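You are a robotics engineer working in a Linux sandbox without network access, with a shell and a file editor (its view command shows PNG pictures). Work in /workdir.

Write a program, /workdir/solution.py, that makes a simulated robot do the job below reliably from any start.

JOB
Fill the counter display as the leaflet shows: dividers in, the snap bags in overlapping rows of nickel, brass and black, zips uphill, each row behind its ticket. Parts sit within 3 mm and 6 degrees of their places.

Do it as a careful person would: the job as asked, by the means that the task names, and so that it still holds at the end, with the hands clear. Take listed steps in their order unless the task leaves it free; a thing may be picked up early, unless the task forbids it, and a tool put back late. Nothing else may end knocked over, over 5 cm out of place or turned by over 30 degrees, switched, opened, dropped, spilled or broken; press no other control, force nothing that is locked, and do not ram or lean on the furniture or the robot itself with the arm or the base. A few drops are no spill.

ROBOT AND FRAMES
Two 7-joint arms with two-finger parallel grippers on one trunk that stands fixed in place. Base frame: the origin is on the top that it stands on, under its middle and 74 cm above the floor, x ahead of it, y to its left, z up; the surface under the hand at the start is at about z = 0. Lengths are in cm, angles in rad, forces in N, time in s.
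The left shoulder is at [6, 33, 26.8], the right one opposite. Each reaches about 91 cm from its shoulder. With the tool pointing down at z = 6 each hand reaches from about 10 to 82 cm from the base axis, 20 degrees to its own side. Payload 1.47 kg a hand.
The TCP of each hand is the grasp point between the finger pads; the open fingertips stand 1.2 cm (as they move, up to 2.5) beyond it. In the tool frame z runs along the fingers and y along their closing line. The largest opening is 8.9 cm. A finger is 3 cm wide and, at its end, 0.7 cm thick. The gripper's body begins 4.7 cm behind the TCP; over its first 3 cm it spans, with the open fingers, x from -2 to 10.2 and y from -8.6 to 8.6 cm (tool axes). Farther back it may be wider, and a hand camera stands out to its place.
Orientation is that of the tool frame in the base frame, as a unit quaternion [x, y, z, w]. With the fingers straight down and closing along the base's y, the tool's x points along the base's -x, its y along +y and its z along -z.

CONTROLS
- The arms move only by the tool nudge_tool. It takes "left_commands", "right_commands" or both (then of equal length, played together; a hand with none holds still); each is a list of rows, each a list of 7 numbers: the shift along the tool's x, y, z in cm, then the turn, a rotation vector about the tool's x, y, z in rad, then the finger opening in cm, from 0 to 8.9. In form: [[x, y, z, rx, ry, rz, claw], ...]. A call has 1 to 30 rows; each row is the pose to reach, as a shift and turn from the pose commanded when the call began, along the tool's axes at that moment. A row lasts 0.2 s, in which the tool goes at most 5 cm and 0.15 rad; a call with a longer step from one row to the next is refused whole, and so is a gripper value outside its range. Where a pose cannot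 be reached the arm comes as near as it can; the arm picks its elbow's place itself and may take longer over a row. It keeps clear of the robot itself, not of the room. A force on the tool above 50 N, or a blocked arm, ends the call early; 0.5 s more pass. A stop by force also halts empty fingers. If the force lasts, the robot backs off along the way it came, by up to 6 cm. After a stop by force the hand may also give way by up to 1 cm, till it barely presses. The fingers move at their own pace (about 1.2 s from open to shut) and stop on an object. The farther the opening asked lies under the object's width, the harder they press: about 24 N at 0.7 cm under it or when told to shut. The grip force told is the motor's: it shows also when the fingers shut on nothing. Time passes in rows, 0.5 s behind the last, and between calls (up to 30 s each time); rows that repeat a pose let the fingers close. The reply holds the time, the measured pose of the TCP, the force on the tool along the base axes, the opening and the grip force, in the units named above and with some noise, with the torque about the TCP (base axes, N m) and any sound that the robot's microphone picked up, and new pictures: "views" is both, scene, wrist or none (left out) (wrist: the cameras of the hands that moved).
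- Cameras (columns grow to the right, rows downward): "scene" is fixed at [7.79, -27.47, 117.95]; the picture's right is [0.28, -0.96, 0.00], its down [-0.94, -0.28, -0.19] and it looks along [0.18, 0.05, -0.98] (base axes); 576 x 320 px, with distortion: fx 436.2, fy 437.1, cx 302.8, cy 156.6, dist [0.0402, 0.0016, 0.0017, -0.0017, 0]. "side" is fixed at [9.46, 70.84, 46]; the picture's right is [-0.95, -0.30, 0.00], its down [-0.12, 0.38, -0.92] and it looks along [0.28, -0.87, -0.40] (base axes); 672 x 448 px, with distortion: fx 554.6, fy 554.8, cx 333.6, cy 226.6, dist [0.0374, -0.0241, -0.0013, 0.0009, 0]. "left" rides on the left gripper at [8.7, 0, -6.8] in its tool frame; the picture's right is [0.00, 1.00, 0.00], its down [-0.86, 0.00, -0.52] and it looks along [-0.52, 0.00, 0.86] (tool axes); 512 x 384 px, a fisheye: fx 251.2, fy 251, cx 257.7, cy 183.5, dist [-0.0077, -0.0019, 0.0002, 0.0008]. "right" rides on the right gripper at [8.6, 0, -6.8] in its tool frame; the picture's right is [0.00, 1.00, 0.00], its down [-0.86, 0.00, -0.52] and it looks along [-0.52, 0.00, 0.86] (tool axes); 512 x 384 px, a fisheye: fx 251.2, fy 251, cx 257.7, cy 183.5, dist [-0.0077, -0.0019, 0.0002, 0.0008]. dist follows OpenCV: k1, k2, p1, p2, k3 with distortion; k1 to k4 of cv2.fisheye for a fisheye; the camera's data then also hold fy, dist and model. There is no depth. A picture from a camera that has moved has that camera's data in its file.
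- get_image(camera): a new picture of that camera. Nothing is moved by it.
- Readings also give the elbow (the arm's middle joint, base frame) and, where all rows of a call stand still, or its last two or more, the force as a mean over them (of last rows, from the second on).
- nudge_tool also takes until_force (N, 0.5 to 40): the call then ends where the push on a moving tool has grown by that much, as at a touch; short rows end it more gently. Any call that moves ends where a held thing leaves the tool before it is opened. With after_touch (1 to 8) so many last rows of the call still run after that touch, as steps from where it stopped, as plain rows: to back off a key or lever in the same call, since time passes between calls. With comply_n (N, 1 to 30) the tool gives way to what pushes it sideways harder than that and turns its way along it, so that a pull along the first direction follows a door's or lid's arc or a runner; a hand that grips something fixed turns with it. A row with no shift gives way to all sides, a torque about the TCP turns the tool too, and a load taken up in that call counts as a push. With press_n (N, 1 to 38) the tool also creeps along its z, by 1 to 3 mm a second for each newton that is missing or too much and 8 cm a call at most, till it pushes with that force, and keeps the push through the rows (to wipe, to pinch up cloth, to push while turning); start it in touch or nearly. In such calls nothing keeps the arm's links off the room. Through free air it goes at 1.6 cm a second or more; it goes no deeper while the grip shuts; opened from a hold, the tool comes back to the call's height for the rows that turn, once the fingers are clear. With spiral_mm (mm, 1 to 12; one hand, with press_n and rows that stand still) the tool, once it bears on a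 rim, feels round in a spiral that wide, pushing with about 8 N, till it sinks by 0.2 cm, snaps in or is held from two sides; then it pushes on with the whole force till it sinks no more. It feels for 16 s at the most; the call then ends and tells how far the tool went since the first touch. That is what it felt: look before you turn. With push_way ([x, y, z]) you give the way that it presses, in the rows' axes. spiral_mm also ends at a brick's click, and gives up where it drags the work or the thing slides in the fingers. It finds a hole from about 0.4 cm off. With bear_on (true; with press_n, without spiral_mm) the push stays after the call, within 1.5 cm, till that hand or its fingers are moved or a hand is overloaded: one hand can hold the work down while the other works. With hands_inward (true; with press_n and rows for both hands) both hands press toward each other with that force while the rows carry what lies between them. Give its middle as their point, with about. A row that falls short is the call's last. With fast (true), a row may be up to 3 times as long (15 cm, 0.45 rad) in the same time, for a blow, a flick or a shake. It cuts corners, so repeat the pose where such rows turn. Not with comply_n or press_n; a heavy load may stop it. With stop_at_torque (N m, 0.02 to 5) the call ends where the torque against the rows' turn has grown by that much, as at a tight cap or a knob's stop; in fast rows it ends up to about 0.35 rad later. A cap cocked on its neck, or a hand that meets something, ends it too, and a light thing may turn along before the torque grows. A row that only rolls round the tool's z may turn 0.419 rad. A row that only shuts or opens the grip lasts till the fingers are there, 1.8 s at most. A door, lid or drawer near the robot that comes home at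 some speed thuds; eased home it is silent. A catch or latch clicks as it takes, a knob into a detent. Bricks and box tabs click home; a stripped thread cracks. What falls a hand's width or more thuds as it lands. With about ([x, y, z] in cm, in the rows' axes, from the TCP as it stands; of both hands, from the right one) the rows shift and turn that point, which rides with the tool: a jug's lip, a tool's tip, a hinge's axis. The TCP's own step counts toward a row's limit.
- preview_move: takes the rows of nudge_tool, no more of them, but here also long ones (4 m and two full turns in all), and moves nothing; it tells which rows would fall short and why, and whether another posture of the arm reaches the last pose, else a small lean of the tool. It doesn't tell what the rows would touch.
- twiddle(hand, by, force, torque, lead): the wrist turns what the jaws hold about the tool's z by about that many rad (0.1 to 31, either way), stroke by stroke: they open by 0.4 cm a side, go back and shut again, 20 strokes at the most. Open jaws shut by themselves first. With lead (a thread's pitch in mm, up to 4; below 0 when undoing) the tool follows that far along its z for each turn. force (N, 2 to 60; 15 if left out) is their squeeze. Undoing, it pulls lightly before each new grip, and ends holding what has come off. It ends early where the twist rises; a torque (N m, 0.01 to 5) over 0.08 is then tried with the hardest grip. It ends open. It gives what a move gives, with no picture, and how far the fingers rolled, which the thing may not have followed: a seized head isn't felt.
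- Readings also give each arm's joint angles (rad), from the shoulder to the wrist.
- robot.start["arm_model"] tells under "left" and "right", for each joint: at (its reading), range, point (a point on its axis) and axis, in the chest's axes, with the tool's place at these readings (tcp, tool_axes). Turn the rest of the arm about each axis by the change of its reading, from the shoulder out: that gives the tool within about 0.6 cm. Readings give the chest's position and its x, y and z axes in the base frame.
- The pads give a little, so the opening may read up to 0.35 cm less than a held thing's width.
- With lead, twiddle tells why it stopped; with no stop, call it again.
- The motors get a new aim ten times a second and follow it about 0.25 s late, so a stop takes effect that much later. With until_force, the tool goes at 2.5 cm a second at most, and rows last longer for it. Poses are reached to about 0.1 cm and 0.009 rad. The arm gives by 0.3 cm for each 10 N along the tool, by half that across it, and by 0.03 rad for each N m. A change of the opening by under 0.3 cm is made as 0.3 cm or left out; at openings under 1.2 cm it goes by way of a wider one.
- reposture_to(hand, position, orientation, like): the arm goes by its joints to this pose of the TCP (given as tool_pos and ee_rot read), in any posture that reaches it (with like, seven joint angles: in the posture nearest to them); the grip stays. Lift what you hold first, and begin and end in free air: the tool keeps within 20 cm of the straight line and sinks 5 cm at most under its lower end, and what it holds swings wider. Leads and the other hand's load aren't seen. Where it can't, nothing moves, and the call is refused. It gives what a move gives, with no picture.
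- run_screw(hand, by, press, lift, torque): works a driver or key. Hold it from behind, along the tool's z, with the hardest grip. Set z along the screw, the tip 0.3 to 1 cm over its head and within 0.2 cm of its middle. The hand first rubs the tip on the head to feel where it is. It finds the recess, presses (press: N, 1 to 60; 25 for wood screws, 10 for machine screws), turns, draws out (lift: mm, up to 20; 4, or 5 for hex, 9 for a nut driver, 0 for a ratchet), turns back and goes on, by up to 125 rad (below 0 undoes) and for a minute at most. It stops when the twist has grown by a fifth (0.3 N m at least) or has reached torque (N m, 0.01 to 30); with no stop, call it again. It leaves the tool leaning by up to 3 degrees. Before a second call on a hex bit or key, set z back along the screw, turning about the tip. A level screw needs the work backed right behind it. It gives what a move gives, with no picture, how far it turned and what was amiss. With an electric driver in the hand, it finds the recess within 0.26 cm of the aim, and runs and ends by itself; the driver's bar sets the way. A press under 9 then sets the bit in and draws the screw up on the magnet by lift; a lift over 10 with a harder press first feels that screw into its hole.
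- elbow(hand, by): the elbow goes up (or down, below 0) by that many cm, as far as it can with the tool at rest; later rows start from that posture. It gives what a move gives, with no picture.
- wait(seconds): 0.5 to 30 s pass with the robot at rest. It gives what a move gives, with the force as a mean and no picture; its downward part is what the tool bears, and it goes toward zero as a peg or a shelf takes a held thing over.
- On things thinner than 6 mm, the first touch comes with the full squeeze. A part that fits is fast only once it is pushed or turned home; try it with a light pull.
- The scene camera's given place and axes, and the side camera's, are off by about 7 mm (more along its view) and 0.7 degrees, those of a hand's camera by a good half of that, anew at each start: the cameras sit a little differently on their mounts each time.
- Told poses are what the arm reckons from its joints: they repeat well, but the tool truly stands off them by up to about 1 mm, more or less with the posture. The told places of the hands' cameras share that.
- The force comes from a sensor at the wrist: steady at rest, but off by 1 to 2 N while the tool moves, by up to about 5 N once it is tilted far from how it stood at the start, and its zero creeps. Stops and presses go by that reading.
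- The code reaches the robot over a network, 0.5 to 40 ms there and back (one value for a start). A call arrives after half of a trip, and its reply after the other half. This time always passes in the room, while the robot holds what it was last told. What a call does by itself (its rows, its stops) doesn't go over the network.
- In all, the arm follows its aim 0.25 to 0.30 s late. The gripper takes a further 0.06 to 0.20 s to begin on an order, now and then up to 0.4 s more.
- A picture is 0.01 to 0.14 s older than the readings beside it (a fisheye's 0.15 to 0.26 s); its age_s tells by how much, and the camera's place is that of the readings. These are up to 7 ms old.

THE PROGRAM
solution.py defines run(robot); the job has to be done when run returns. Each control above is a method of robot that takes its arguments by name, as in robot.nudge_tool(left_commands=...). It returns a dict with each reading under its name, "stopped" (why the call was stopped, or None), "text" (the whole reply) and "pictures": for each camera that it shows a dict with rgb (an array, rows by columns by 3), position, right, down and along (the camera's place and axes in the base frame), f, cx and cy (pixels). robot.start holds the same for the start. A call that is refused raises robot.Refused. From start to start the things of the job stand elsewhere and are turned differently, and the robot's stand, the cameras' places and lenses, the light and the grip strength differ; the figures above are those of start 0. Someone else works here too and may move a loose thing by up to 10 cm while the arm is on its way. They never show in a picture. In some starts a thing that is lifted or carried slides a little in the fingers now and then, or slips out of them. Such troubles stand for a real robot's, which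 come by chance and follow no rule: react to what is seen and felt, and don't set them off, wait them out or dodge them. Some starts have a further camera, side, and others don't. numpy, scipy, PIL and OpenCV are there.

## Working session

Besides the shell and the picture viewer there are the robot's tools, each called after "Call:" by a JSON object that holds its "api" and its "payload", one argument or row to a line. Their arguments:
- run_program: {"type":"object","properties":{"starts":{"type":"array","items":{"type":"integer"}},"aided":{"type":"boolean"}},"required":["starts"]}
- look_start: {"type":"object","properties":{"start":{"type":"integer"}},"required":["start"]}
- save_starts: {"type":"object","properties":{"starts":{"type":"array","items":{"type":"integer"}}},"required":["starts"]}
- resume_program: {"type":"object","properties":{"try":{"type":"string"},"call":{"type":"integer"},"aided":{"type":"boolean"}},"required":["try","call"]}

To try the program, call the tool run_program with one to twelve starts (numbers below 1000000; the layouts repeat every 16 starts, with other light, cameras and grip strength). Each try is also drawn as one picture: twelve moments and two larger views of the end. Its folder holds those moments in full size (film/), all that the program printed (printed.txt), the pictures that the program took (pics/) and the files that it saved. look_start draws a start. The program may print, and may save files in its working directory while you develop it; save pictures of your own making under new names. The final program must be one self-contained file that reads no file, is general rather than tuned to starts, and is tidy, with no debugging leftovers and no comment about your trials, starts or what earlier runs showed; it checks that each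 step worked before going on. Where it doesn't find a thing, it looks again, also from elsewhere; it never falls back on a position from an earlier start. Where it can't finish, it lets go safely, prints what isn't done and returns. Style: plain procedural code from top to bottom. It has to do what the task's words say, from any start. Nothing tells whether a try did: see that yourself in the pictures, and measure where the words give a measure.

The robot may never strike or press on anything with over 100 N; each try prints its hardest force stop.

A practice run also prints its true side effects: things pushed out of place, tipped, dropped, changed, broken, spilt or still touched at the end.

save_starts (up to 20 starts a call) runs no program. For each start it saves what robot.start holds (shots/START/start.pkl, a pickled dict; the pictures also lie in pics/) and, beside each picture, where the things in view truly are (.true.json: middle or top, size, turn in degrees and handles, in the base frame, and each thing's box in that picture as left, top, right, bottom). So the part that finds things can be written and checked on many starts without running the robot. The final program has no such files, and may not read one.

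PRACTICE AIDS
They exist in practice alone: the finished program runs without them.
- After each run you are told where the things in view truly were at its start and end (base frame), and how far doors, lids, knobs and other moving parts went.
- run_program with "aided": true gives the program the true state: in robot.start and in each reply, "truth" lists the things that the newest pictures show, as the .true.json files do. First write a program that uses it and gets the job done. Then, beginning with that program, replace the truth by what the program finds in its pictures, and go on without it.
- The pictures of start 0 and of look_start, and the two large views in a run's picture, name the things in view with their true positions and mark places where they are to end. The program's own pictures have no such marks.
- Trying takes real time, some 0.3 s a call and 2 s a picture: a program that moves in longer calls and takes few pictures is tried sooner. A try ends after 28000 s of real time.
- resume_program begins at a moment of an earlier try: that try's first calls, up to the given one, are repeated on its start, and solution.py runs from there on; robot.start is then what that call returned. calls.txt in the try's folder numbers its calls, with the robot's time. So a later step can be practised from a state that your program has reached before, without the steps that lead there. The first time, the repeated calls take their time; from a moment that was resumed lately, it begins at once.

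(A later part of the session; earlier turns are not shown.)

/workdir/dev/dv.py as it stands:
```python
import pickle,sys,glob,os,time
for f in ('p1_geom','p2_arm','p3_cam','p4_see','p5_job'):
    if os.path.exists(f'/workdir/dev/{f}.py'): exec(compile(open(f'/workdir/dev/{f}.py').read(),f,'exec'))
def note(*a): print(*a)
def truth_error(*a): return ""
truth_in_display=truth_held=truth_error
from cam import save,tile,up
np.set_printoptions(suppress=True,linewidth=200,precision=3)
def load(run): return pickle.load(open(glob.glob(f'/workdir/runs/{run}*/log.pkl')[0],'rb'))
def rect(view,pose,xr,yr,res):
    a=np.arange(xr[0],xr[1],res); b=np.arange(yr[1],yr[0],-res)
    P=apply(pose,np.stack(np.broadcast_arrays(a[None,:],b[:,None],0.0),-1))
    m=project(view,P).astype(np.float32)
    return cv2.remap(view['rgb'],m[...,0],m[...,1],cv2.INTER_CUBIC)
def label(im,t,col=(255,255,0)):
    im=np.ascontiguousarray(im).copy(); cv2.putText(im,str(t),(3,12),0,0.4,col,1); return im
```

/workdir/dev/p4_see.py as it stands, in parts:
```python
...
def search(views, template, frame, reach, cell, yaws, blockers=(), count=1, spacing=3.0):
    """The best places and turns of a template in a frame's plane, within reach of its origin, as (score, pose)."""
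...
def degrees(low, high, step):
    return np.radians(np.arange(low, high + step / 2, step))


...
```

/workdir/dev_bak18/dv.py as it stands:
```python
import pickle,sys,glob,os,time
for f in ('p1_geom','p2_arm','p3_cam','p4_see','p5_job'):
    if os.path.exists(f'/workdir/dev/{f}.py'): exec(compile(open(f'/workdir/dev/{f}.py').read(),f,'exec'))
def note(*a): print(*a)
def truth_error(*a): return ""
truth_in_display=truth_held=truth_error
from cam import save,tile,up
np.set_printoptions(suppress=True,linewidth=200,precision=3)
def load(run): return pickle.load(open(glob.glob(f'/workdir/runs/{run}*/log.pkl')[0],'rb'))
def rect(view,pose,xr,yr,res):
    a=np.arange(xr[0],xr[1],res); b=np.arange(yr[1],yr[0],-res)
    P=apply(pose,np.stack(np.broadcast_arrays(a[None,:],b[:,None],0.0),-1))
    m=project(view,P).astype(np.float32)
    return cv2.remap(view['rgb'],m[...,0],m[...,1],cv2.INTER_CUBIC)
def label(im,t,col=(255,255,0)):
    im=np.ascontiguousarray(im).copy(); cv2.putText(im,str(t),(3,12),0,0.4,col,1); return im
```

```bash
cd /workdir; cmp solution.py final_v5.py && echo same; wc -l solution.py; ls dev; ls runs | tail -30
```

```text
same
1919 solution.py
a1.py
a10.py
a11.py
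a2.py
a3.py
a4.py
a5.py
a50.py
a51.py
a52.py
a53.py
a54.py
a55.py
a56.py
a57.py
a6.py
a7.py
a8.py
a9.py
build.sh
cal8.pkl
cam.py
cases.py
chk.py
dbg.py
dv.py
e1.py
e10.py
e11.py
e12.py
e13.py
e14.py
e15.py
e2.py
e20.py
e21.py
e22.py
e23.py
e24.py
e25.py
e26.py
e27.py
e28.py
e29.py
e3.py
e30.py
e31.py
e32.py
e33.py
e34.py
e35.py
e36.py
e37.py
e38.py
e4.py
e40.py
e41.py
e42.py
e43.py
e44.py
e45.py
e46.py
e47.py
e5.py
e6.py
e7.py
e8.py
e9.py
ed.py
edgefit.py
evb.py
evs.py
evt.py
evt2.py
evt3.py
fake.py
fit8.pkl
fitdisp.py
kin.py
lint.py
mkset.py
p1_geom.py
p2_arm.py
p3_cam.py
p4_see.py
p5_job.py
pics.py
rb.sh
rec.sh
rep.sh
rp.py
sh.sh
t1.py
t10.py
t11.py
t12.py
t2.py
t20.py
t21.py
t22.py
t23.py
t24.py
t25.py
t26.py
t27.py
t28.py
t29.py
t3.py
t30.py
t31.py
t4.py
t40.py
t41.py
t42.py
t43.py
t44.py
t45.py
t46.py
t47.py
t48.py
t49.py
t5.py
t50.py
t51.py
t52.py
t53.py
t54.py
t6.py
t60.py
t61.py
t62.py
t7.py
t8.py
t9.py
t_a.py
t_b.py
t_c.py
t_map.py
t_off.py
x1.py
x2.py
x3.py
x_case.py
x_data.py
x_drop.py
x_ov.py
x_pinch.py
x_rec.py
x_res.py
x_tk.py
x_tmp.py
xbase.py
060_start247
060_start248
060_start249
060_start250
060_start251
060_start256
061_start232
061_start252
061_start253
061_start254
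061_start255
061_start257
061_start258
061_start260
061_start264
061_start266
061_start272
061_start275
062_start261
062_start262
062_start263
062_start265
062_start267
062_start269
062_start270
062_start273
062_start274
062_start280
062_start288
062_start291
```

```bash
cd /workdir/dev; grep -n "leans" *.py | head -20; grep -n "def relay" -A45 p5_job.py; grep -n "def bring" -A70 p5_job.py
```

```text
p4_see.py:398:    leans = (0.19, 0.36, 0.52) if tier else (0.19, 0.36, 0.52, 0.75, 0)
p4_see.py:407:                      for side in (1, -1) for lean in leans],
470:def relay(st, part, source, targets):
471-    """Carry a bag to a bare place from which it can be taken to a target. Returns its new pose, or None."""
472-    places = [pose for kind, pose in st['emptied']
473-              if kind['kind'] == 'bag' and apart(pose[0], source[0]) > 9 and not in_display(st, pose[0])]
474-    for place in sorted(places, key=lambda p: apart(p[0], source[0])):
475-        ends = [(0, chain(invert(st['display']), pose)) for pose in (place, turned(place, np.pi))
476-                if choose(st, part, pose, targets)]
477-        plan = choose(st, part, source, ends, HANDS)
478-        view = plan and look_any(st, place[0], 22)
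479-        if view and bare(view, place) > 0.93:
480-            hold, place = pick(st, part, source, plan), chain(st['display'], plan[3])
481-            note('  relay to', place[0])  #dbg
482-            set_down(st, plan[0], chain(place, invert(hold)))
483-            return place
484-    return None
485-
486-
487-def drag(st, source, height, goals):
488-    """Draw a lying part, with the fingertips on it, to the first goal within reach. Returns its likely pose, or None.
489-
490-    Where there is no room over its middle, the hand comes in aslant and presses nearer to its end."""
491-    presses = [grip_on(heading, pitch, (0, 0, height), 2.42) for pitch in (0, 0.12, 0.3, -0.3, 0.5, 0.7)
492-               for heading in np.r_[0:16:2, 1:16:2] * np.pi / 8]
493-    hands = sorted(HANDS, key=lambda h: (apart(source[0], st['arms'][h]['base']) < 15, h != st['main']))
494-    for (ahead, slant), hand, goal, press in product(((0, 0), (0.7, 5), (1.7, 5)), hands, goals, presses):
495-        way = (goal[0] - source[0]) / max(apart(goal[0], source[0]), 1.7)
496-        at, end = shifted(chain(source, press), ahead * way), shifted(chain(goal, press), ahead * way)
497-        way_in = [shifted(at, share * (HOVER * Z + slant * way)) for share in (1, 0.6, 0)]
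498-        options = not refused(st, hand, at) and postures(st, hand, [*way_in, end], 0.0)
499-        if options:
500-            take_over(st, hand)
501-            set_gap(st, hand, 0.0)
502-            approach(st, hand, at, options, slant * way)
503-            lower(st, hand, shifted(at, -Z - slant / HOVER * way), 3)
504-            note('  drag', hand, goal[0] - source[0], st['aim'][hand][0] - at[0], st['now'][hand + '_contact_force'])  #dbg
505-            end = chain(goal, chain(invert(source), st['aim'][hand]))
506-            slide(st, hand, end, 0.3, press_n=6, push_way=downward(st, hand))
507-            note('  dragged', pose_now(st, hand)[0] - at[0], st['now'][hand + '_contact_force'])  #dbg
508-            st['aim'][hand] = pose_now(st, hand)
509-            lost = apart(st['aim'][hand][0], end[0]) > 1.5 or st['aim'][hand][0][2] < at[0][2] - 1.3
510-            if lost:
511-                st['refused'].append((hand, at))
512-            let_go(st, hand, 0.0)
513-            return level(source if lost else goal)
514-    return None
515-
808:def bring(st, part, source, plan):
809-    """Carry a part to its target. Returns that target, or None if the part hasn't come to rest there."""
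810-    hand, target = plan[0], plan[3]
811-    if hand not in st['calibrated']:
812-        calibrate_hand(st, hand)
813-    note(part['name'], 'at', source[0], 'plan', plan[0], plan[1][1][:, 2], plan[2][0][1])  #dbg
814-    deliver(st, part, hand, pick(st, part, source, plan), target)
815-    if part['kind'] != 'bag': snap(st, hand)  #dbg
816-    if part['kind'] == 'bag':
817-        track_display(st, snap(st, hand), trust=0.5)
818-        seat = chain(st['display'], spot_of(part, target))
819-        if not sits_right(seat, *fit_pile(st['view'], part, seat, 1.2, 14), 0.65):
820-            st['dropped'] = level(seat)
821-            return None
822-    note('  TRUE', truth_in_display(part, spot_of(part, target)))  #dbg
823-    return target
824-
825-
826-def attempt_bag(st, part, targets):
827-    """Take a bag one step on from where it is thought to be. Returns the target that it is now on, or None."""
828-    fallen = st['dropped'] and find_bag(st, part, st['dropped'][0])
829-    on_table = not fallen or fallen[0][2] < 1.7 and not in_display(st, fallen[0])
830-    source = on_table and inspect(st, part, level(fallen or part['near']))
831-    if fallen and not source:
832-        seat = chain(st['display'], spot_of(part, targets[0][1]))
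833-        on_seat = np.linalg.norm(fallen[0] - apply(seat, [0, 0.35, 0.9])) < 1.3
834-        if on_seat and sits_right(seat, *in_lane(st, part, seat), 0.25):
835-            return targets[0][1]
836-        st['dropped'] = level(fallen)
837-        place = take_back(st, part, fallen, targets)
838-        if place:
839-            part['near'], st['dropped'] = place, None
840-        return None
841-    part['near'], st['dropped'] = source, None
842-    plan = source and choose(st, part, source, targets)
843-    if plan and part['failures'] % 4 != 3:
844-        return bring(st, part, source, plan)
845-    if source:
846-        part['near'] = ((not plan and relay(st, part, source, targets))
847-                        or drag(st, source, 1.7, bag_goals(st, part, source, targets)))
848-    return None
849-
850-
851-def attempt_plate(st, part, targets):
852-    """Take a plate one step on from where it is thought to be. Returns the target that it is now on, or None."""
853-    source = None if st['dropped'] else inspect(st, part, part['near'])
854-    if not source:
855-        fallen = find_plate(st, part, (st['dropped'] or part['near'])[0])
856-        if fallen and fallen[1][2, 1] < 0.66:
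857-            st['dropped'] = level(fallen)
858-            return stand_up(st, part, fallen, targets)
859-        source = fallen and chain(fallen, part['fallen']['upright'])
860-        in_slot = source[0][2] < 0.6 and source[1][2, 2] > 0.98 if source else st['dropped']
861-        source = (in_slot and inspect(st, part, level(source or part['near']))) or source
862-    if source and part['kind'] == 'ticket':
863-        rearward = st['display'][1][:, 1] if in_display(st, source[0]) else source[0]
864-        source = source if source[1][:, 1] @ rearward > 0 else turned(source, np.pi)
865-    plan = source and choose(st, part, source, targets)
866-    part['near'] = st['dropped'] = plan and level(source)
867-    return plan and bring(st, part, source, plan)
868-
869-
870-def bag_spot(finish, tier):
871-    rot = turn(X, SLOPE)
872-    return np.array([LANE_X[finish], RAMP_Y[tier], FLOOR_Z]) + rot @ [0, 3.5, 0.12], rot
873-
874-
875-def free_spots(st, part):
876-    """Where the part may go, as (cost, pose in the display's frame)."""
877-    if part['kind'] == 'bag':
878-        return [(0, bag_spot(part['finish'], part['tier']))]
```

```bash
cd /workdir/dev; sed -n 385,425p p4_see.py; grep -n "def choose" -A48 p5_job.py; grep -n "def sits_right" -A22 p5_job.py; grep -n "def bag_goals" -A22 p5_job.py; cat build.sh
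```

```text
            'top edges': top_edges([(-2.7, 2.7, 4.0)], 0.1 if finish == 'black' else -0.1),
            'grips': [(3 * abs(pitch), grip_on(heading, pitch, (2.4 * np.cos(heading) * -pitch, 0, 2.1)))
                      for heading in (0, np.pi) for pitch in (0, -0.25, 0.25, -0.5, 0.5, -0.7)],
            'open': (2.0, 1.6), 'shut': 0.0, 'widths': (0.12, 0.255), 'release': 1.3, 'camera floor': 5.6,
            'lead': 0, 'aside': -1.6, 'allowed': 0.55, 'top': 4.0,
            'way in': ((-1.6, 4.0), (0, 2.4), (0, -0.1)), 'tries': ((0, 0), (0.2, 0), (-0.2, 0)),
            'points': corners((-3, 0, 3), (0,), (0.4, 4.0)),
            'solids': [solid(corners((-3.3, 3.3), (-0.4, 0.4), (0.4, 4.1)))]}


def bag(finish, tier=0):
    """Beside the dividers' tabs, the fingers must lean toward the bag's foot for the knuckles to stay clear."""
    colour = COLOUR[finish]
    leans = (0.19, 0.36, 0.52) if tier else (0.19, 0.36, 0.52, 0.75, 0)
    pinches = [(abs(y) + 2 * abs(skew), grip_on(side * np.pi / 2 + skew, 0, (0, y, -0.7), fingertip(4.8)))
               for side in (1, -1) for y in (0, -1.3, 1.3) for skew in (0, -0.3, 0.3)]
    rings = [(outline(2.3 + d, 2.93 + d, 0, 0.6), colour, -0.5 * np.sign(d)) for d in (-0.7, -0.2, 0.2, 0.6)]
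    return {'name': finish + ' bag', 'kind': 'bag', 'finish': finish, 'tier': tier,
            'fallen': {'pattern': pattern(*rings), 'span': 4.8, 'give': 0.75, 'squeeze': 1.0, 'pinches': pinches},
            'pattern': pattern((PILE_INSIDE, colour, 1), (PILE_AROUND, colour, -1)),
            'yaws': degrees(0, 170, 10), 'look': (18, -0.45, (0.8, 1.57, 2.35)),
            'grips': [(12 * (lean - 0.19) ** 2, grip_on(side * np.pi / 2, -side * lean, (0, 0, 0.25), 2.3))
                      for side in (1, -1) for lean in leans],
            'open': (6.8, 5.7), 'shut': 4.15, 'widths': (4.35, 5.4), 'release': 5.4, 'camera floor': 6.2,
            'lead': 1.0, 'aside': 0, 'seen from above': X, 'points': corners((-2.6, 2.6), (-3.3, 1, 5.5), (0, 1.8)),
            'solids': [solid(corners((-2.6, 2.6), (-3.3, 3.6), (-0.1, 1.8)))]}


def shine(views, pose, inside, around, percentile):
    """How bright a part is against what lies around it."""
    ratios = []
    for view in views:
        part, rest = (values_at(view, LIGHT, apply(pose, points)) for points in (inside, around))
        if np.isfinite(part).mean() > 0.6 and np.isfinite(rest).mean() > 0.3:
            ratios.append((np.nanpercentile(part, percentile) / np.nanmedian(rest)) ** 2)
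    return np.median(ratios) if ratios else np.nan


def wrong_finish(part, views, pose):
    """Nickel and black share a tint; they differ in brightness."""
    if part['finish'] not in ('nickel', 'black'):
218:def choose(st, part, source, targets, hands=None):
219-    """The easiest way to take a part to one of the targets, as (hand, grip, postures at the source, target)."""
220-    best, least = None, np.inf
221-    ways = [(penalty + 3 * (hand != st['main']), hand, grip)
222-            for hand in hands or st['hands'] for penalty, grip in part['grips']]
223-    for penalty, hand, grip in sorted(ways, key=lambda w: w[0]):
224-        if penalty > least:
225-            break
226-        picks = reach_for(st, hand, chain(source, grip), part['open'][0], part['camera floor'])
227-        for extra, target in targets:
228-            if not picks or penalty + picks[0][0] + extra > least:
229-                continue
230-            puts = reach_for(st, hand, chain(chain(st['display'], target), grip), part['release'], 5.3)
231-            for pick, put in ((a, b) for a in picks for b in puts):
232-                cost = penalty + extra + pick[0] + put[0] + effort(pick[1], put[1]) + sway(st, hand, pick[1], put[1])
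233-                if cost < least:
234-                    best, least = (hand, grip, [(p[0] + 3 * (p is not pick), p[1]) for p in picks], target), cost
235-    return best
236-
237-
238-def approach(st, hand, pose, options, aside=0):
239-    """Bring the hand over a pose that it can come down to. A pose that the robot won't take isn't chosen again."""
240-    if not (travel(st, hand, shifted(pose, HOVER * Z + aside), options) and can_slide(st, hand, pose)):
241-        st['refused'].append((hand, pose))
242-        raise Setback(f"the {hand} hand can't get there")
243-
244-
245-def lower(st, hand, goal, force):
246-    """Go down gently till something firm is in the way. Returns how far the hand stays above the goal."""
247-    short = np.inf
248-    while True:
249-        arrived = slide(st, hand, goal, 0.4, until_force=force)
250-        before, short = short, st['aim'][hand][0][2] - goal[0][2]
251-        note('  lower short %.2f' % short, st['now'][hand + '_contact_force']) if not arrived else 0  #dbg
252-        if arrived or short < 0.3 or before - short < 0.25:
253-            return short
254-
255-
256-def downward(st, hand):
257-    """Straight down, in the tool's axes."""
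258-    return (-st['aim'][hand][1][2]).tolist()
259-
260-
261-def push_in(st, part, hand, seat, sag):
262-    """Lower a plate to its seat, though it may have slid down in the fingers. Returns whether it is in its slot.
263-
264-    A ticket that meets the pocket's rim feels round for the slot; beside the pocket it would sink deeper than in it."""
265-    short = lower(st, hand, shifted(seat, -sag * Z), 3.5)
266-    if short < part['allowed'] or part['kind'] == 'divider':
801:def sits_right(seat, score, pose, leeway):
802-    """Whether a bag rests on its seat. With its zip downhill, the pile would lie farther up."""
803-    shift, rot = chain(invert(seat), pose)
804-    note('  misfit %.2f' % score, shift, np.degrees(yaw_of(rot)).round(), leeway)  #dbg
805-    return score > 0.25 and abs(shift[0]) < leeway and abs(shift[1] - 0.35) < 0.8 and abs(yaw_of(rot)) < 0.36 * leeway
806-
807-
808-def bring(st, part, source, plan):
809-    """Carry a part to its target. Returns that target, or None if the part hasn't come to rest there."""
810-    hand, target = plan[0], plan[3]
811-    if hand not in st['calibrated']:
812-        calibrate_hand(st, hand)
813-    note(part['name'], 'at', source[0], 'plan', plan[0], plan[1][1][:, 2], plan[2][0][1])  #dbg
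814-    deliver(st, part, hand, pick(st, part, source, plan), target)
815-    if part['kind'] != 'bag': snap(st, hand)  #dbg
816-    if part['kind'] == 'bag':
817-        track_display(st, snap(st, hand), trust=0.5)
818-        seat = chain(st['display'], spot_of(part, target))
819-        if not sits_right(seat, *fit_pile(st['view'], part, seat, 1.2, 14), 0.65):
820-            st['dropped'] = level(seat)
821-            return None
822-    note('  TRUE', truth_in_display(part, spot_of(part, target)))  #dbg
823-    return target
517:def bag_goals(st, part, source, targets):
518-    """Places near a bag where there is room to grasp it, the best first."""
519-    goals = [shifted(source, length * way) for length in (4, 6.5) for way in RING]
520-    goals.sort(key=lambda goal: -bare(st['view'], goal)
521-               - 0.05 * min(clearance(goal[0] + np.outer((1, 8), Z), tall_solids(st)), 9))
522-    return [goal for goal in goals[:12] if choose(st, part, goal, targets)][:5] or goals[:2]
523-
524-
525-# ---------------------------------------------------------------- things that have fallen
526-
527-def find_bag(st, part, place):
528-    """The pose of the middle of a bag's pile that lies near a place, on the table or on top of something, or None."""
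529-    top = look_any(st, place, 30)
530-    if not top:
531-        return None
532-    if apart(place, st['display'][0]) < 18:
533-        track_display(st, top)
534-    seated = [apply(st['display'], spot[0]) + 1.2 * Z for kind, spot in st['done']
535-              if kind['kind'] == 'bag' and COLOUR[kind['finish']] == COLOUR[part['finish']]]
536-    found = search([top], part['pattern'], flat_pose(*place[:2], 0, 1), 16, 0.2, part['yaws'], tall_solids(st), 12)
537-    found = [(score - apart(pose[0], place) / 50 - 0.5 * any(apart(pose[0], spot) < 3.2 for spot in seated), pose)
538-             for score, pose in found if score > 0.4]
539-    note('  stray?', ['%.2f (%.0f,%.0f)' % (s, *p[0][:2]) for s, p in found])  #dbg
#!/bin/bash
cd /workdir/dev
if [ "$1" = final ]; then cat p1_geom.py p2_arm.py p3_cam.py p4_see.py p5_job.py | grep -v '#dbg$' > ../solution.py
else cat p1_geom.py p2_arm.py p3_cam.py p4_see.py p5_job.py dbg.py $2 > ../solution.py; fi
python3 -c "import ast;src=open('/workdir/solution.py').read();exec(compile(src,'s','exec'),{})" && wc -l ../solution.py
```

```bash
cd /workdir; grep -l "sits" runs/*/printed.txt | tail -20; grep -h "sits" runs/05[0-9]_start*/printed.txt | head -20
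```

```text
(no output)
```

```bash
cd /workdir; grep -l "misfit" runs/*/printed.txt | sed 's/_start.*//' | sort | uniq -c; grep -h -A1 "misfit" runs/057_start*/printed.txt | head -20
```

```text
(no output)
```

```bash
cd /workdir; ls runs/057_start* | head -30; for r in 040 045 050 053 055 057; do ls -d runs/${r}_* | head -1 | xargs -I{} sh -c 'echo {}; wc {}/printed.txt'; done; cat dev/dbg.py | head -40
```

```text
runs/057_start219:
calls.txt
film
film.png
pics
printed.txt
solution.py

runs/057_start220:
calls.txt
film
film.png
pics
printed.txt
solution.py

runs/057_start221:
calls.txt
film
film.png
pics
printed.txt
solution.py

runs/057_start222:
calls.txt
film
film.png
pics
printed.txt
runs/040_start139
 1  7 32 runs/040_start139/printed.txt
runs/045_start102
 1  7 34 runs/045_start102/printed.txt
runs/050_start192
 1  7 32 runs/050_start192/printed.txt
runs/053_start22
 1  7 32 runs/053_start22/printed.txt
runs/055_start22
 1  7 32 runs/055_start22/printed.txt
runs/057_start219
0 0 0 runs/057_start219/printed.txt


import pickle, time
np.set_printoptions(suppress=True, linewidth=220, precision=2, floatmode='fixed')
LOG = []; TR = {'last': [], 'all': {}, 'st': None}; OUT = []
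def note(*a):
    st = TR['st']
    OUT.append('[%d|%.0f] ' % (len(LOG) - 1, st['now']['time_s'] if st else 0) + ' '.join(str(x) for x in a))
    open('notes.txt', 'a').write(OUT[-1] + '\n')
def truth_pose(t):
    return flat_pose(*t['centre'][:2], np.radians(t['yaw']), t['centre'][2])
def _match(part):
    key = {'divider': 'row divider', 'bag': '%s snap bag' % part['finish'], 'ticket': '%s ticket' % part['finish']}[part['kind']]
    return [t for t in TR['last'] if t['name'] == key]
def truth_error(part, pose):
    T = _match(part)
    if not T: return ''
    t = min(T, key=lambda t: apart(t['centre'], pose[0])); P = truth_pose(t)
    if part['kind'] == 'divider': P = turned(P, np.pi / 2)
    d = chain(invert(P), pose)
    return 'err %s %.1f' % (d[0][:2], np.degrees(wrap(yaw_of(d[1]), np.pi)))
def truth_in_display(part, spot):
    T = _match(part); D = [t for t in TR['last'] if t['name'] == 'counter display']
    if not T or not D: return ''
    D = level(truth_pose(D[0]))
    if abs(wrap(yaw_of(D[1]) - yaw_of(TR['st']['display'][1]))) < 0.02: D = flat_pose(*D[0][:2], yaw_of(TR['st']['display'][1]))
    t = min(T, key=lambda t: apart(apply(invert(D), t['centre']), spot[0])); d = chain(invert(D), truth_pose(t))
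    return '%s yaw %.0f tilt %s' % (d[0], np.degrees(yaw_of(d[1])), t['tilt'])
def truth_held(part, expected):
    T = _match(part)
    if not T: return ''
    mid = apply(expected, {'divider': [0, 0, 2.7], 'ticket': [0, 0, 2.2], 'bag': [0, 1.0, 0.9]}[part['kind']])
    t = min(T, key=lambda t: np.linalg.norm(np.array(t['centre']) - mid))
    return '%s tilt %s' % ((np.array(t['centre']) - mid) @ expected[1], t['tilt'])
def watch(st):
    TR['st'] = st; robot = st['robot']; TR['t0'] = time.time()
    def wrapm(name):
        f = getattr(robot, name)
        def g(**k):
            try: r = f(**k)
```

```bash
cd /workdir; ls runs/*/notes.txt | sed 's/_start.*//' | sort | uniq -c | tail -20; grep -h -A1 "misfit" runs/05*_start*/notes.txt | head -20
```

```text
     10 runs/035
      2 runs/036
      2 runs/037
      2 runs/038
      8 runs/039
     10 runs/040
      8 runs/041
     12 runs/042
     12 runs/043
     12 runs/044
      8 runs/045
      1 runs/047
      1 runs/048
     10 runs/049
     10 runs/050
      2 runs/052
      6 runs/053
      6 runs/054
      4 runs/055
      2 runs/056
[20|141]   misfit 0.52 [0.10 0.10 0.00] -3.0 0.65
[20|141] guesses brass bag ['0.92 (39,-0)', '0.90 (21,-41)', '0.69 (16,17)', '0.49 (30,26)', '0.42 (45,26)']
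--
[24|173]   misfit 0.61 [-0.15  0.65  0.00] -3.0 0.65
[24|173] guesses black bag ['0.86 (21,10)', '0.86 (21,-47)', '0.84 (36,17)', '0.61 (18,1)', '0.60 (18,-56)']
--
[28|205]   misfit 0.56 [0.15 0.15 0.00] 1.0 0.65
[28|205] guesses nickel bag ['0.92 (18,1)', '0.89 (18,-56)', '0.57 (21,10)', '0.56 (21,-47)', '0.43 (27,-65)']
--
[32|237]   misfit 0.50 [-0.00  0.10  0.00] -4.0 0.65
[32|237] guesses brass bag ['0.91 (21,-41)', '0.70 (16,17)', '0.49 (30,26)']
--
[44|364]   misfit 0.63 [-0.10  0.70 -0.00] 1.0 0.65
[44|364] guesses black bag ['0.87 (21,10)', '0.86 (21,-47)', '0.59 (18,-56)', '0.53 (35,32)']
--
[48|399]   misfit 0.52 [0.00 0.10 0.00] -4.0 0.65
[48|399] guesses nickel bag ['0.89 (18,-56)', '0.84 (35,32)', '0.56 (21,-47)', '0.42 (27,-65)']
--
[65|514]   misfit 0.52 [ 0.20  0.15 -0.00] -1.0 0.65
[65|514] guesses brass bag ['0.91 (21,-41)', '0.70 (16,17)', '0.49 (30,26)']
```

```bash
cd /workdir; cat > /tmp/ms.py <<'E'
import re,glob,numpy as np
rows=[]
for f in sorted(glob.glob('runs/0[45]*_start*/notes.txt')):
    if int(f.split('/')[1][:3])<42: continue
    for l in open(f):
        m=re.search(r'misfit (\S+) \[\s*(\S+)\s+(\S+)\s+(\S+)\] (\S+) (\S+)',l)
        if m: rows.append((f.split('/')[1],)+tuple(float(x) for x in m.groups()))
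a=np.array([r[1:] for r in rows])
print(len(a))
b=a[a[:,5]>0.5]
print('n',len(b))
x=np.abs(b[:,1]); y=np.abs(b[:,4])
for t in (0.2,0.25,0.3,0.35,0.4,0.45,0.5,0.65): print(t,(x>=t).sum(), (y>=np.degrees(0.36*t)).sum())
for t in (5,6,7,8,9,10,13): print('yaw',t,(y>=t).sum())
for r in rows:
    if abs(r[2])>=0.3 or abs(r[5])>=7: print(r)
E
python /tmp/ms.py; grep -n "def fit_pile" -A22 dev/p*.py; grep -n "def in_lane" -A16 dev/p5_job.py
```

```text
dev/p4_see.py:470:def fit_pile(view, part, rough, reach, swing_degrees):
dev/p4_see.py-471-    """A pile's exact pose near a rough one, as (score, pose)."""
dev/p4_see.py-472-    yaws = degrees(-swing_degrees, swing_degrees, 1.0)
dev/p4_see.py-473-    return search([view], PILE_RIM[COLOUR[part['finish']]], rough, reach, 0.05, yaws)[0]
dev/p4_see.py-474-
dev/p4_see.py-475-
761:def in_lane(st, part, seat):
762-    """A bag's pose near a seat in the display, from the pictures around it, as (score, pose)."""
763-    return search(st['around'], PILE_RIM[COLOUR[part['finish']]], seat, (1.6, 2.6), 0.1, degrees(-24, 24, 2))[0]
764-
765-
766-def take_back(st, part, pose, targets):
767-    """Get a fallen bag one step nearer to the open table. Returns its pose there, or None.
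768-
769-    The fingers fit beside a bag in a lane only when it lies straight in the middle, so it is first drawn there."""
770-    seat, tier = min(((chain(st['display'], bag_spot(finish, tier)), tier) for finish in FINISHES for tier in range(3)),
771-                     key=lambda s: apart(apply(s[0], 0.5 * Y), pose[0]))
772-    skew = wrap(yaw_of(pose[1]) - yaw_of(seat[1]), np.pi)
773-    low = in_display(st, pose[0]) and apply(invert(seat), pose[0])[2] < 2.4
774-    if not (part['missed'] or low and abs(skew) < 0.35):
775-        return lift_off(st, part, flat_pose(*pose[0][:2], yaw_of(pose[1]), pose[0][2]))
776-    part['missed'] = False
777-    if not in_display(st, pose[0]):Traceback (most recent call last):
  File "/tmp/ms.py", line 7, in <module>
    if m: rows.append((f.split('/')[1],)+tuple(float(x) for x in m.groups()))
                                         ~~~~~^^^^^^^^^^^^^^^^^^^^^^^^^^^^^^
  File "/tmp/ms.py", line 7, in <genexpr>
    if m: rows.append((f.split('/')[1],)+tuple(float(x) for x in m.groups()))
                                               ~~~~~^^^
ValueError: could not convert string to float: '[-0.00'
```

```bash
cd /workdir; sed -i 's/m=re.search(r.misfit .*$/m=re.search(r"misfit (\\S+) \\[\\s*([-\\d.]+)\\s+([-\\d.]+)\\s+([-\\d.]+)\\] ([-\\d.]+) ([-\\d.]+)",l)/' /tmp/ms.py; python /tmp/ms.py; sed -n 777,800p dev/p5_job.py; grep -n "def deliver" -A62 dev/p5_job.py
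```

```text
110
n 110
0.2 41 1
0.25 21 1
0.3 15 0
0.35 6 0
0.4 0 0
0.45 0 0
0.5 0 0
0.65 0 0
yaw 5 1
yaw 6 1
yaw 7 0
yaw 8 0
yaw 9 0
yaw 10 0
yaw 13 0
('045_start102', 0.48, -0.3, -0.15, 0.0, -3.0, 0.65)
('045_start102', 0.47, 0.3, 0.25, 0.0, -1.0, 0.65)
('045_start103', 0.47, -0.35, -0.15, 0.0, -2.0, 0.65)
('045_start104', 0.54, -0.35, 0.5, 0.0, -1.0, 0.65)
('045_start104', 0.47, -0.35, 0.4, 0.0, 1.0, 0.65)
('045_start104', 0.44, -0.35, 0.4, 0.0, -1.0, 0.65)
('045_start108', 0.6, 0.3, 0.55, -0.0, 2.0, 0.65)
('045_start108', 0.45, -0.3, 0.5, 0.0, 1.0, 0.65)
('045_start108', 0.45, 0.3, 0.35, 0.0, 1.0, 0.65)
('045_start3', 0.49, -0.3, -0.2, -0.0, -4.0, 0.65)
('045_start3', 0.55, 0.3, -0.1, 0.0, 3.0, 0.65)
('045_start61', 0.48, -0.3, 0.4, -0.0, 1.0, 0.65)
('047_start200', 0.47, -0.3, 0.4, 0.0, -1.0, 0.65)
('052_start214', 0.47, 0.35, 0.35, -0.0, -1.0, 0.65)
('052_start214', 0.47, -0.35, 0.25, 0.0, 1.0, 0.65)
    if not in_display(st, pose[0]):
        drag(st, shifted(level(pose), pose[0][2] * Z), 0.8, bag_goals(st, part, level(pose), targets))
        return None
    seen = in_lane(st, part, seat)[1]
    shift, rot = chain(invert(seat), seen)
    straight = chain(seat, (shift[1] * Y, np.eye(3)))
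    note('  lane', shift, np.degrees(yaw_of(rot)), np.degrees(skew), low)  #dbg
    askew = 0.35 < abs(skew) < 1.3
    if low and abs(shift[0]) < 0.25 and abs(yaw_of(rot)) < 0.13 and not askew:
        narrow = {**part, **bag(part['finish'], tier), 'open': (5.4, 5.2), 'seen from above': 0 * X}
        return relay(st, narrow, straight, targets)
    middle, skew = (pose[0], np.clip(skew, -0.6, 0.6)) if askew else (apply(seen, 0.9 * Z), yaw_of(rot))
    drag(st, flat_pose(*middle[:2], yaw_of(seat[1]) + skew, middle[2]), 1.2,
         [flat_pose(*apply(straight, 0.9 * Z)[:2], yaw_of(seat[1]), middle[2])])
    return None


# ---------------------------------------------------------------- the job

def spot_of(part, target):
    """Where a part comes to rest; a bag is let go a little uphill of that."""
    return chain(target, (-part['lead'] * Y, np.eye(3)))


439:def deliver(st, part, hand, hold, target):
440-    if part['kind'] == 'bag':
441-        at = hover(st, part, hand, hold, target)
442-        if not slide(st, hand, shifted(at, 4 * Z), 1.5) or lower(st, hand, at, 4) > 1.5:
443-            raise Setback(f"something is in the way of the {part['name']}")
444-        let_go(st, hand, part['release'])
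445-    else:
446-        insert(st, part, hand, hold, target)
447-        rise(st, hand, st['aim'][hand][0][2] + HOVER - 2)
448-
449-
450-def set_down(st, hand, pose):
451-    """Put the load down with the tool at the pose or, if the hand can't get there, right below it."""
452-    load = st['load']
453-    rise(st, hand, pose[0][2] + HOVER)
454-    if not travel(st, hand, shifted(pose, HOVER * Z), reach_for(st, hand, pose, load['release'], 0)):
455-        pose = shifted(st['aim'][hand], (pose[0][2] - st['aim'][hand][0][2]) * Z)
456-    lower(st, hand, pose, 4)
457-    let_go(st, hand, load['release'])
458-    return level(pose)
459-
460-
461-def put_back(st):
462-    """Put the load, if there is one, back where it came from."""
463-    try:
464-        if st['load']:
465-            st['dropped'] = set_down(st, st['working'], st['load']['from'])
466-    except Setback:
467-        pass
468-
469-
470-def relay(st, part, source, targets):
471-    """Carry a bag to a bare place from which it can be taken to a target. Returns its new pose, or None."""
472-    places = [pose for kind, pose in st['emptied']
473-              if kind['kind'] == 'bag' and apart(pose[0], source[0]) > 9 and not in_display(st, pose[0])]
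474-    for place in sorted(places, key=lambda p: apart(p[0], source[0])):
475-        ends = [(0, chain(invert(st['display']), pose)) for pose in (place, turned(place, np.pi))
476-                if choose(st, part, pose, targets)]
477-        plan = choose(st, part, source, ends, HANDS)
478-        view = plan and look_any(st, place[0], 22)
479-        if view and bare(view, place) > 0.93:
480-            hold, place = pick(st, part, source, plan), chain(st['display'], plan[3])
481-            note('  relay to', place[0])  #dbg
482-            set_down(st, plan[0], chain(place, invert(hold)))
483-            return place
484-    return None
485-
486-
487-def drag(st, source, height, goals):
488-    """Draw a lying part, with the fingertips on it, to the first goal within reach. Returns its likely pose, or None.
489-
490-    Where there is no room over its middle, the hand comes in aslant and presses nearer to its end."""
491-    presses = [grip_on(heading, pitch, (0, 0, height), 2.42) for pitch in (0, 0.12, 0.3, -0.3, 0.5, 0.7)
492-               for heading in np.r_[0:16:2, 1:16:2] * np.pi / 8]
493-    hands = sorted(HANDS, key=lambda h: (apart(source[0], st['arms'][h]['base']) < 15, h != st['main']))
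494-    for (ahead, slant), hand, goal, press in product(((0, 0), (0.7, 5), (1.7, 5)), hands, goals, presses):
495-        way = (goal[0] - source[0]) / max(apart(goal[0], source[0]), 1.7)
496-        at, end = shifted(chain(source, press), ahead * way), shifted(chain(goal, press), ahead * way)
497-        way_in = [shifted(at, share * (HOVER * Z + slant * way)) for share in (1, 0.6, 0)]
498-        options = not refused(st, hand, at) and postures(st, hand, [*way_in, end], 0.0)
499-        if options:
500-            take_over(st, hand)
501-            set_gap(st, hand, 0.0)
```

```bash
cd /workdir; grep -H "bag at .* plan" runs/0[345]*_start*/notes.txt | grep -E "0\.68|-0\.73\]" | awk '{print}' | cut -c1-190 | head -40; echo; grep -H "relay to" runs/0[345]*_start*/notes.txt | cut -c1-120 | head -40; cat dev/rp.py | head -60
```

```text
runs/031_start104/notes.txt:[27|191] brass bag at [36.53 -2.68  0.00] plan ('right', array([-0.00, -0.35, -0.94]), array([ 0.68,  0.29,  0.00,  2.03,  0.20,  1.15, -2.71]))
runs/031_start106/notes.txt:[58|461] black bag at [23.46 -2.07  0.00] plan ('right', array([-0.00, -0.68, -0.73]), array([ 0.73,  0.27,  0.00,  2.14,  0.48,  1.36, -2.68]))
runs/039_start152/notes.txt:[24|183] brass bag at [36.63 -2.71  0.00] plan right [-0.00 -0.35 -0.94] [ 0.68  0.29  0.00  2.02  0.20  1.15 -2.72]
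runs/042_start161/notes.txt:[50|422] black bag at [36.47 17.17  0.00] plan right [ 0.00 -0.19 -0.98] [ 1.04  0.68  0.00  1.41 -0.05  1.23 -0.23]
runs/042_start162/notes.txt:[79|572] black bag at [39.68 -0.68  0.00] plan right [ 0.00 -0.19 -0.98] [0.71 0.27 0.00 2.06 0.15 0.97 0.59]
runs/042_start163/notes.txt:[51|413] black bag at [16.99 26.44  0.00] plan left [-0.00 -0.68 -0.73] [ 1.45  0.99 -1.35  2.43 -2.50 -1.43 -0.87]
runs/042_start167/notes.txt:[25|178] black bag at [ 22.82 -50.08   0.00] plan right [-0.00 -0.19 -0.98] [-0.68 -0.49  0.00  2.87 -0.16  0.91  2.52]
runs/042_start168/notes.txt:[21|160] brass bag at [36.60 -2.72  0.00] plan right [-0.00 -0.35 -0.94] [ 0.68  0.29  0.00  2.03  0.20  1.15 -2.71]
runs/042_start170/notes.txt:[67|537] black bag at [36.27  8.59  0.00] plan right [-0.00 -0.68 -0.73] [ 0.69  0.73  0.00  1.42  0.51  1.57 -2.51]
runs/042_start171/notes.txt:[161|1262] black bag at [ 42.26 -11.67   0.00] plan right [-0.00 -0.68 -0.73] [ 0.17  0.27  0.00  2.16  0.73  1.19 -2.46]
runs/043_start177/notes.txt:[33|253] brass bag at [ 21.02 -40.68   0.00] plan right [ 0.00 -0.19 -0.98] [-1.96 -0.71  1.25  2.67 -2.50 -0.98  1.81]
runs/043_start179/notes.txt:[82|660] nickel bag at [27.85  5.86  0.00] plan left [-0.00 -0.68 -0.73] [ 0.97 -0.41  0.00  2.96 -1.78  0.37  2.22]
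runs/043_start179/notes.txt:[86|695] nickel bag at [28.03  5.82  0.00] plan left [-0.00 -0.68 -0.73] [ 0.96 -0.40  0.00  2.95 -1.80  0.36  2.23]
runs/043_start179/notes.txt:[88|717] nickel bag at [28.30  5.80  0.00] plan left [-0.00 -0.68 -0.73] [ 0.95 -0.39  0.00  2.94 -1.80  0.37  2.23]
runs/043_start179/notes.txt:[94|775] nickel bag at [32.70  6.44  0.00] plan left [-0.00 -0.68 -0.73] [ 0.88 -0.28  0.00  2.85 -1.76  0.41  2.25]
runs/043_start183/notes.txt:[29|195] black bag at [ 22.82 -50.06   0.00] plan right [-0.00 -0.19 -0.98] [-0.68 -0.49  0.00  2.87 -0.16  0.91  2.52]
runs/044_start184/notes.txt:[34|257] brass bag at [36.60 -2.73  0.00] plan right [-0.00 -0.35 -0.94] [ 0.68  0.28  0.00  2.03  0.21  1.14 -2.69]
runs/044_start184/notes.txt:[38|286] black bag at [ 23.48 -47.81   0.00] plan right [-0.00 -0.35 -0.94] [-1.70  0.68  1.35  2.30  2.50 -1.18  0.61]
runs/044_start184/notes.txt:[47|368] brass bag at [ 16.83 -30.64   0.00] plan right [-0.00 -0.68 -0.73] [ 1.19  1.02 -1.39  2.50 -2.50 -1.41 -0.95]
runs/044_start186/notes.txt:[57|449] black bag at [23.46 -2.10  0.00] plan right [-0.00 -0.68 -0.73] [ 0.72  0.26  0.00  2.16  0.49  1.35 -2.67]
runs/044_start187/notes.txt:[58|473] black bag at [ 12.62 -48.43   0.00] plan right [-0.00 -0.68 -0.73] [-0.40 -0.43  0.00  2.92 -0.51  1.29  2.69]
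runs/044_start189/notes.txt:[60|456] black bag at [9.99 5.31 0.00] plan right [-0.00 -0.68 -0.73] [ 1.12  0.29  0.00  2.13  0.57  1.31 -2.59]
runs/044_start193/notes.txt:[25|185] black bag at [36.46 16.90  0.00] plan right [ 0.00 -0.19 -0.98] [ 1.04  0.68  0.00  1.42 -0.04  1.23 -0.21]
runs/044_start195/notes.txt:[59|473] black bag at [16.97 26.43  0.00] plan left [-0.00 -0.68 -0.73] [ 1.47  1.00 -1.35  2.43 -2.50 -1.43 -0.89]
runs/044_start195/notes.txt:[67|544] black bag at [17.06 26.42  0.00] plan left [-0.00 -0.68 -0.73] [ 1.46  1.00 -1.35  2.43 -2.50 -1.43 -0.89]
runs/044_start211/notes.txt:[54|471] black bag at [17.02 26.49  0.00] plan left [-0.00 -0.68 -0.73] [ 1.46  1.00 -1.35  2.43 -2.50 -1.43 -0.89]
runs/045_start103/notes.txt:[49|378] black bag at [ 22.84 -50.07   0.00] plan right [ 0.00 -0.19 -0.98] [-0.68 -0.49  0.00  2.87 -0.16  0.91 -0.63]
runs/045_start104/notes.txt:[21|159] brass bag at [36.51 -2.64  0.00] plan right [-0.00 -0.35 -0.94] [ 0.68  0.28  0.00  2.04  0.21  1.14 -2.68]
runs/045_start104/notes.txt:[46|358] brass bag at [ 16.90 -30.57   0.00] plan right [-0.00 -0.68 -0.73] [ 1.19  1.01 -1.39  2.49 -2.50 -1.41 -0.94]
runs/045_start3/notes.txt:[61|518] black bag at [16.98 26.45  0.00] plan left [-0.00 -0.68 -0.73] [-0.68  1.15  1.45  2.43  2.50 -1.43  1.14]
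runs/045_start45/notes.txt:[21|154] brass bag at [34.46  3.15  0.00] plan right [-0.00 -0.19 -0.98] [ 1.30  0.54 -0.68  1.82 -2.50 -0.85  1.91]
runs/045_start45/notes.txt:[26|190] brass bag at [30.68  3.83  0.00] plan right [-0.00 -0.19 -0.98] [ 1.40  0.50 -0.70  1.89 -2.50 -0.84  1.83]
runs/045_start45/notes.txt:[54|416] black bag at [9.92 5.37 0.00] plan right [-0.00 -0.68 -0.73] [ 1.12  0.29  0.00  2.13  0.57  1.31 -2.58]
runs/045_start55/notes.txt:[49|382] black bag at [ 22.78 -49.99   0.00] plan right [ 0.00 -0.19 -0.98] [-0.68 -0.49  0.00  2.87 -0.16  0.91 -0.63]
runs/045_start61/notes.txt:[49|383] black bag at [9.94 5.33 0.00] plan right [-0.00 -0.68 -0.73] [ 1.12  0.29  0.00  2.13  0.57  1.31 -2.59]
runs/047_start200/notes.txt:[21|159] brass bag at [36.43 -2.66  0.00] plan right [-0.00 -0.35 -0.94] [ 0.68  0.28  0.00  2.04  0.21  1.14 -2.69]
runs/047_start200/notes.txt:[37|278] black bag at [ 23.42 -47.77   0.00] plan right [-0.00 -0.35 -0.94] [-1.69  0.68  1.35  2.30  2.50 -1.18  0.59]
runs/047_start200/notes.txt:[47|375] brass bag at [ 16.85 -30.68   0.00] plan right [-0.00 -0.68 -0.73] [ 1.20  1.02 -1.40  2.49 -2.50 -1.41 -0.95]
runs/047_start200/notes.txt:[53|465] brass bag at [ 17.34 -30.32   0.00] plan right [-0.00 -0.68 -0.73] [-0.93  1.12  1.44  2.47  2.50 -1.42  1.09]

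runs/031_start106/notes.txt:[57|446]   relay to [23.45 -2.02 -0.00]
runs/040_start146/notes.txt:[50|406]   relay to [46.06  6.98  0.00]
runs/041_start144/notes.txt:[41|321]   relay to [ 14.76 -56.51   0.00]
runs/041_start144/notes.txt:[72|577]   relay to [21.43 -0.29 -0.00]
runs/042_start161/notes.txt:[43|349]   relay to [38.22  0.20 -0.00]
runs/042_start161/notes.txt:[74|643]   relay to [44.71 -0.26  0.00]
runs/042_start161/notes.txt:[84|743]   relay to [44.71 -0.26 -0.00]
runs/042_start161/notes.txt:[116|1019]   relay to [44.71 -0.26  0.00]
runs/042_start161/notes.txt:[149|1299]   relay to [34.40  1.06 -0.00]
runs/042_start162/notes.txt:[77|534]   relay to [33.38 -0.68 -0.00]
runs/042_start162/notes.txt:[127|1009]   relay to [33.38 -0.68  0.00]
runs/042_start165/notes.txt:[43|362]   relay to [16.95 -4.87 -0.00]
runs/042_start165/notes.txt:[64|547]   relay to [35.94 -2.58  0.00]
runs/042_start166/notes.txt:[48|389]   relay to [35.48  4.43 -0.00]
runs/042_start166/notes.txt:[117|928]   relay to [ 26.61 -35.19  -0.00]
runs/042_start169/notes.txt:[70|605]   relay to [ 11.13 -11.75  -0.00]
runs/042_start170/notes.txt:[35|260]   relay to [32.95 -1.94  0.00]
runs/042_start170/notes.txt:[66|524]   relay to [36.16  8.65  0.00]
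runs/042_start171/notes.txt:[71|538]   relay to [ 22.89 -39.19  -0.00]
runs/044_start186/notes.txt:[56|434]   relay to [23.46 -2.10  0.00]
from dv import *
import json
from PIL import Image
def pic(run,n,st,gap=0.2):
    f=glob.glob(f'/workdir/runs/{run}/pics/{n:03d}_*.png')[0]; hand=f.split('_')[-1][:-4]
    p=json.load(open(f[:-3]+'json')); p['rgb']=np.array(Image.open(f).convert('RGB'))
    v=make_view(p); v.update(hand=hand,gap=gap,tool=chain(v['told'],invert(st['lens'][hand])))
    return remount(v,st['mount'][hand])
def draw(view,pose,st,s=3,box=None):
    im=cv2.resize(view['rgb'],None,fx=s,fy=s,interpolation=cv2.INTER_CUBIC)
    m,px,nrm,c=measure(view,pose,DISPLAY_EDGES,2,[*st['stand'],*(placed(pose,x) for x in DISPLAY_SOLIDS+solids_of(st['done']))])
    q=project(view,apply(pose,m))
    for a,b,n,k in zip(q,px,nrm,c):
        t=n[::-1]*[-1,1]; col=(255,0,0) if k<=0.025 else (0,255,0) if abs((a-b)@n)<1 else (255,255,0)
        cv2.line(im,tuple(((a-2*t+.5)*s).astype(int)),tuple(((a+2*t+.5)*s).astype(int)),col,1)
    return im if box is None else im[box[1]*s:box[3]*s,box[0]*s:box[2]*s]
def rebuild(run,start,hand='right'):
    """st of a final-build run: lens from the saved start, mount from the calibration pictures"""
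    import dv; old=dv.note; dv.note=lambda *a:0
    R=type('R',(),{})(); R.start=pickle.load(open(f'/workdir/shots/{start}/start.pkl','rb')); st=begin(R)
    ns=sorted(int(f.split('/')[-1].split('_')[0]) for f in glob.glob(f'/workdir/runs/{run}/pics/*_{hand}.png'))
    ns=[n for n in ns if n>0]
    v=pic(run,ns[0],st,8.9); pose=spot_display(st,v,np.array([32,-20.,0])); st['display']=level(pose)
    S=[]
    for n in ns[3:7]:
        v=pic(run,n,st,8.9); S.append((v,spot_display(st,v,st['display'][0])))
    calibrate(st,hand,[s for s in S if s[1]]); dv.note=old
    return st,ns
def all_done():
    D=[(divider(),flat_pose(x,0.9,np.pi/2,0.2)) for x in (-SLOT_X,SLOT_X)]
    D+=[(bag(f,t),bag_spot(f,t)) for t in (2,1,0) for f in FINISHES]
    return D+[(ticket(f),flat_pose(LANE_X[f],POCKET_Y,0,0.2)) for f in ('brass','black','nickel')]
```

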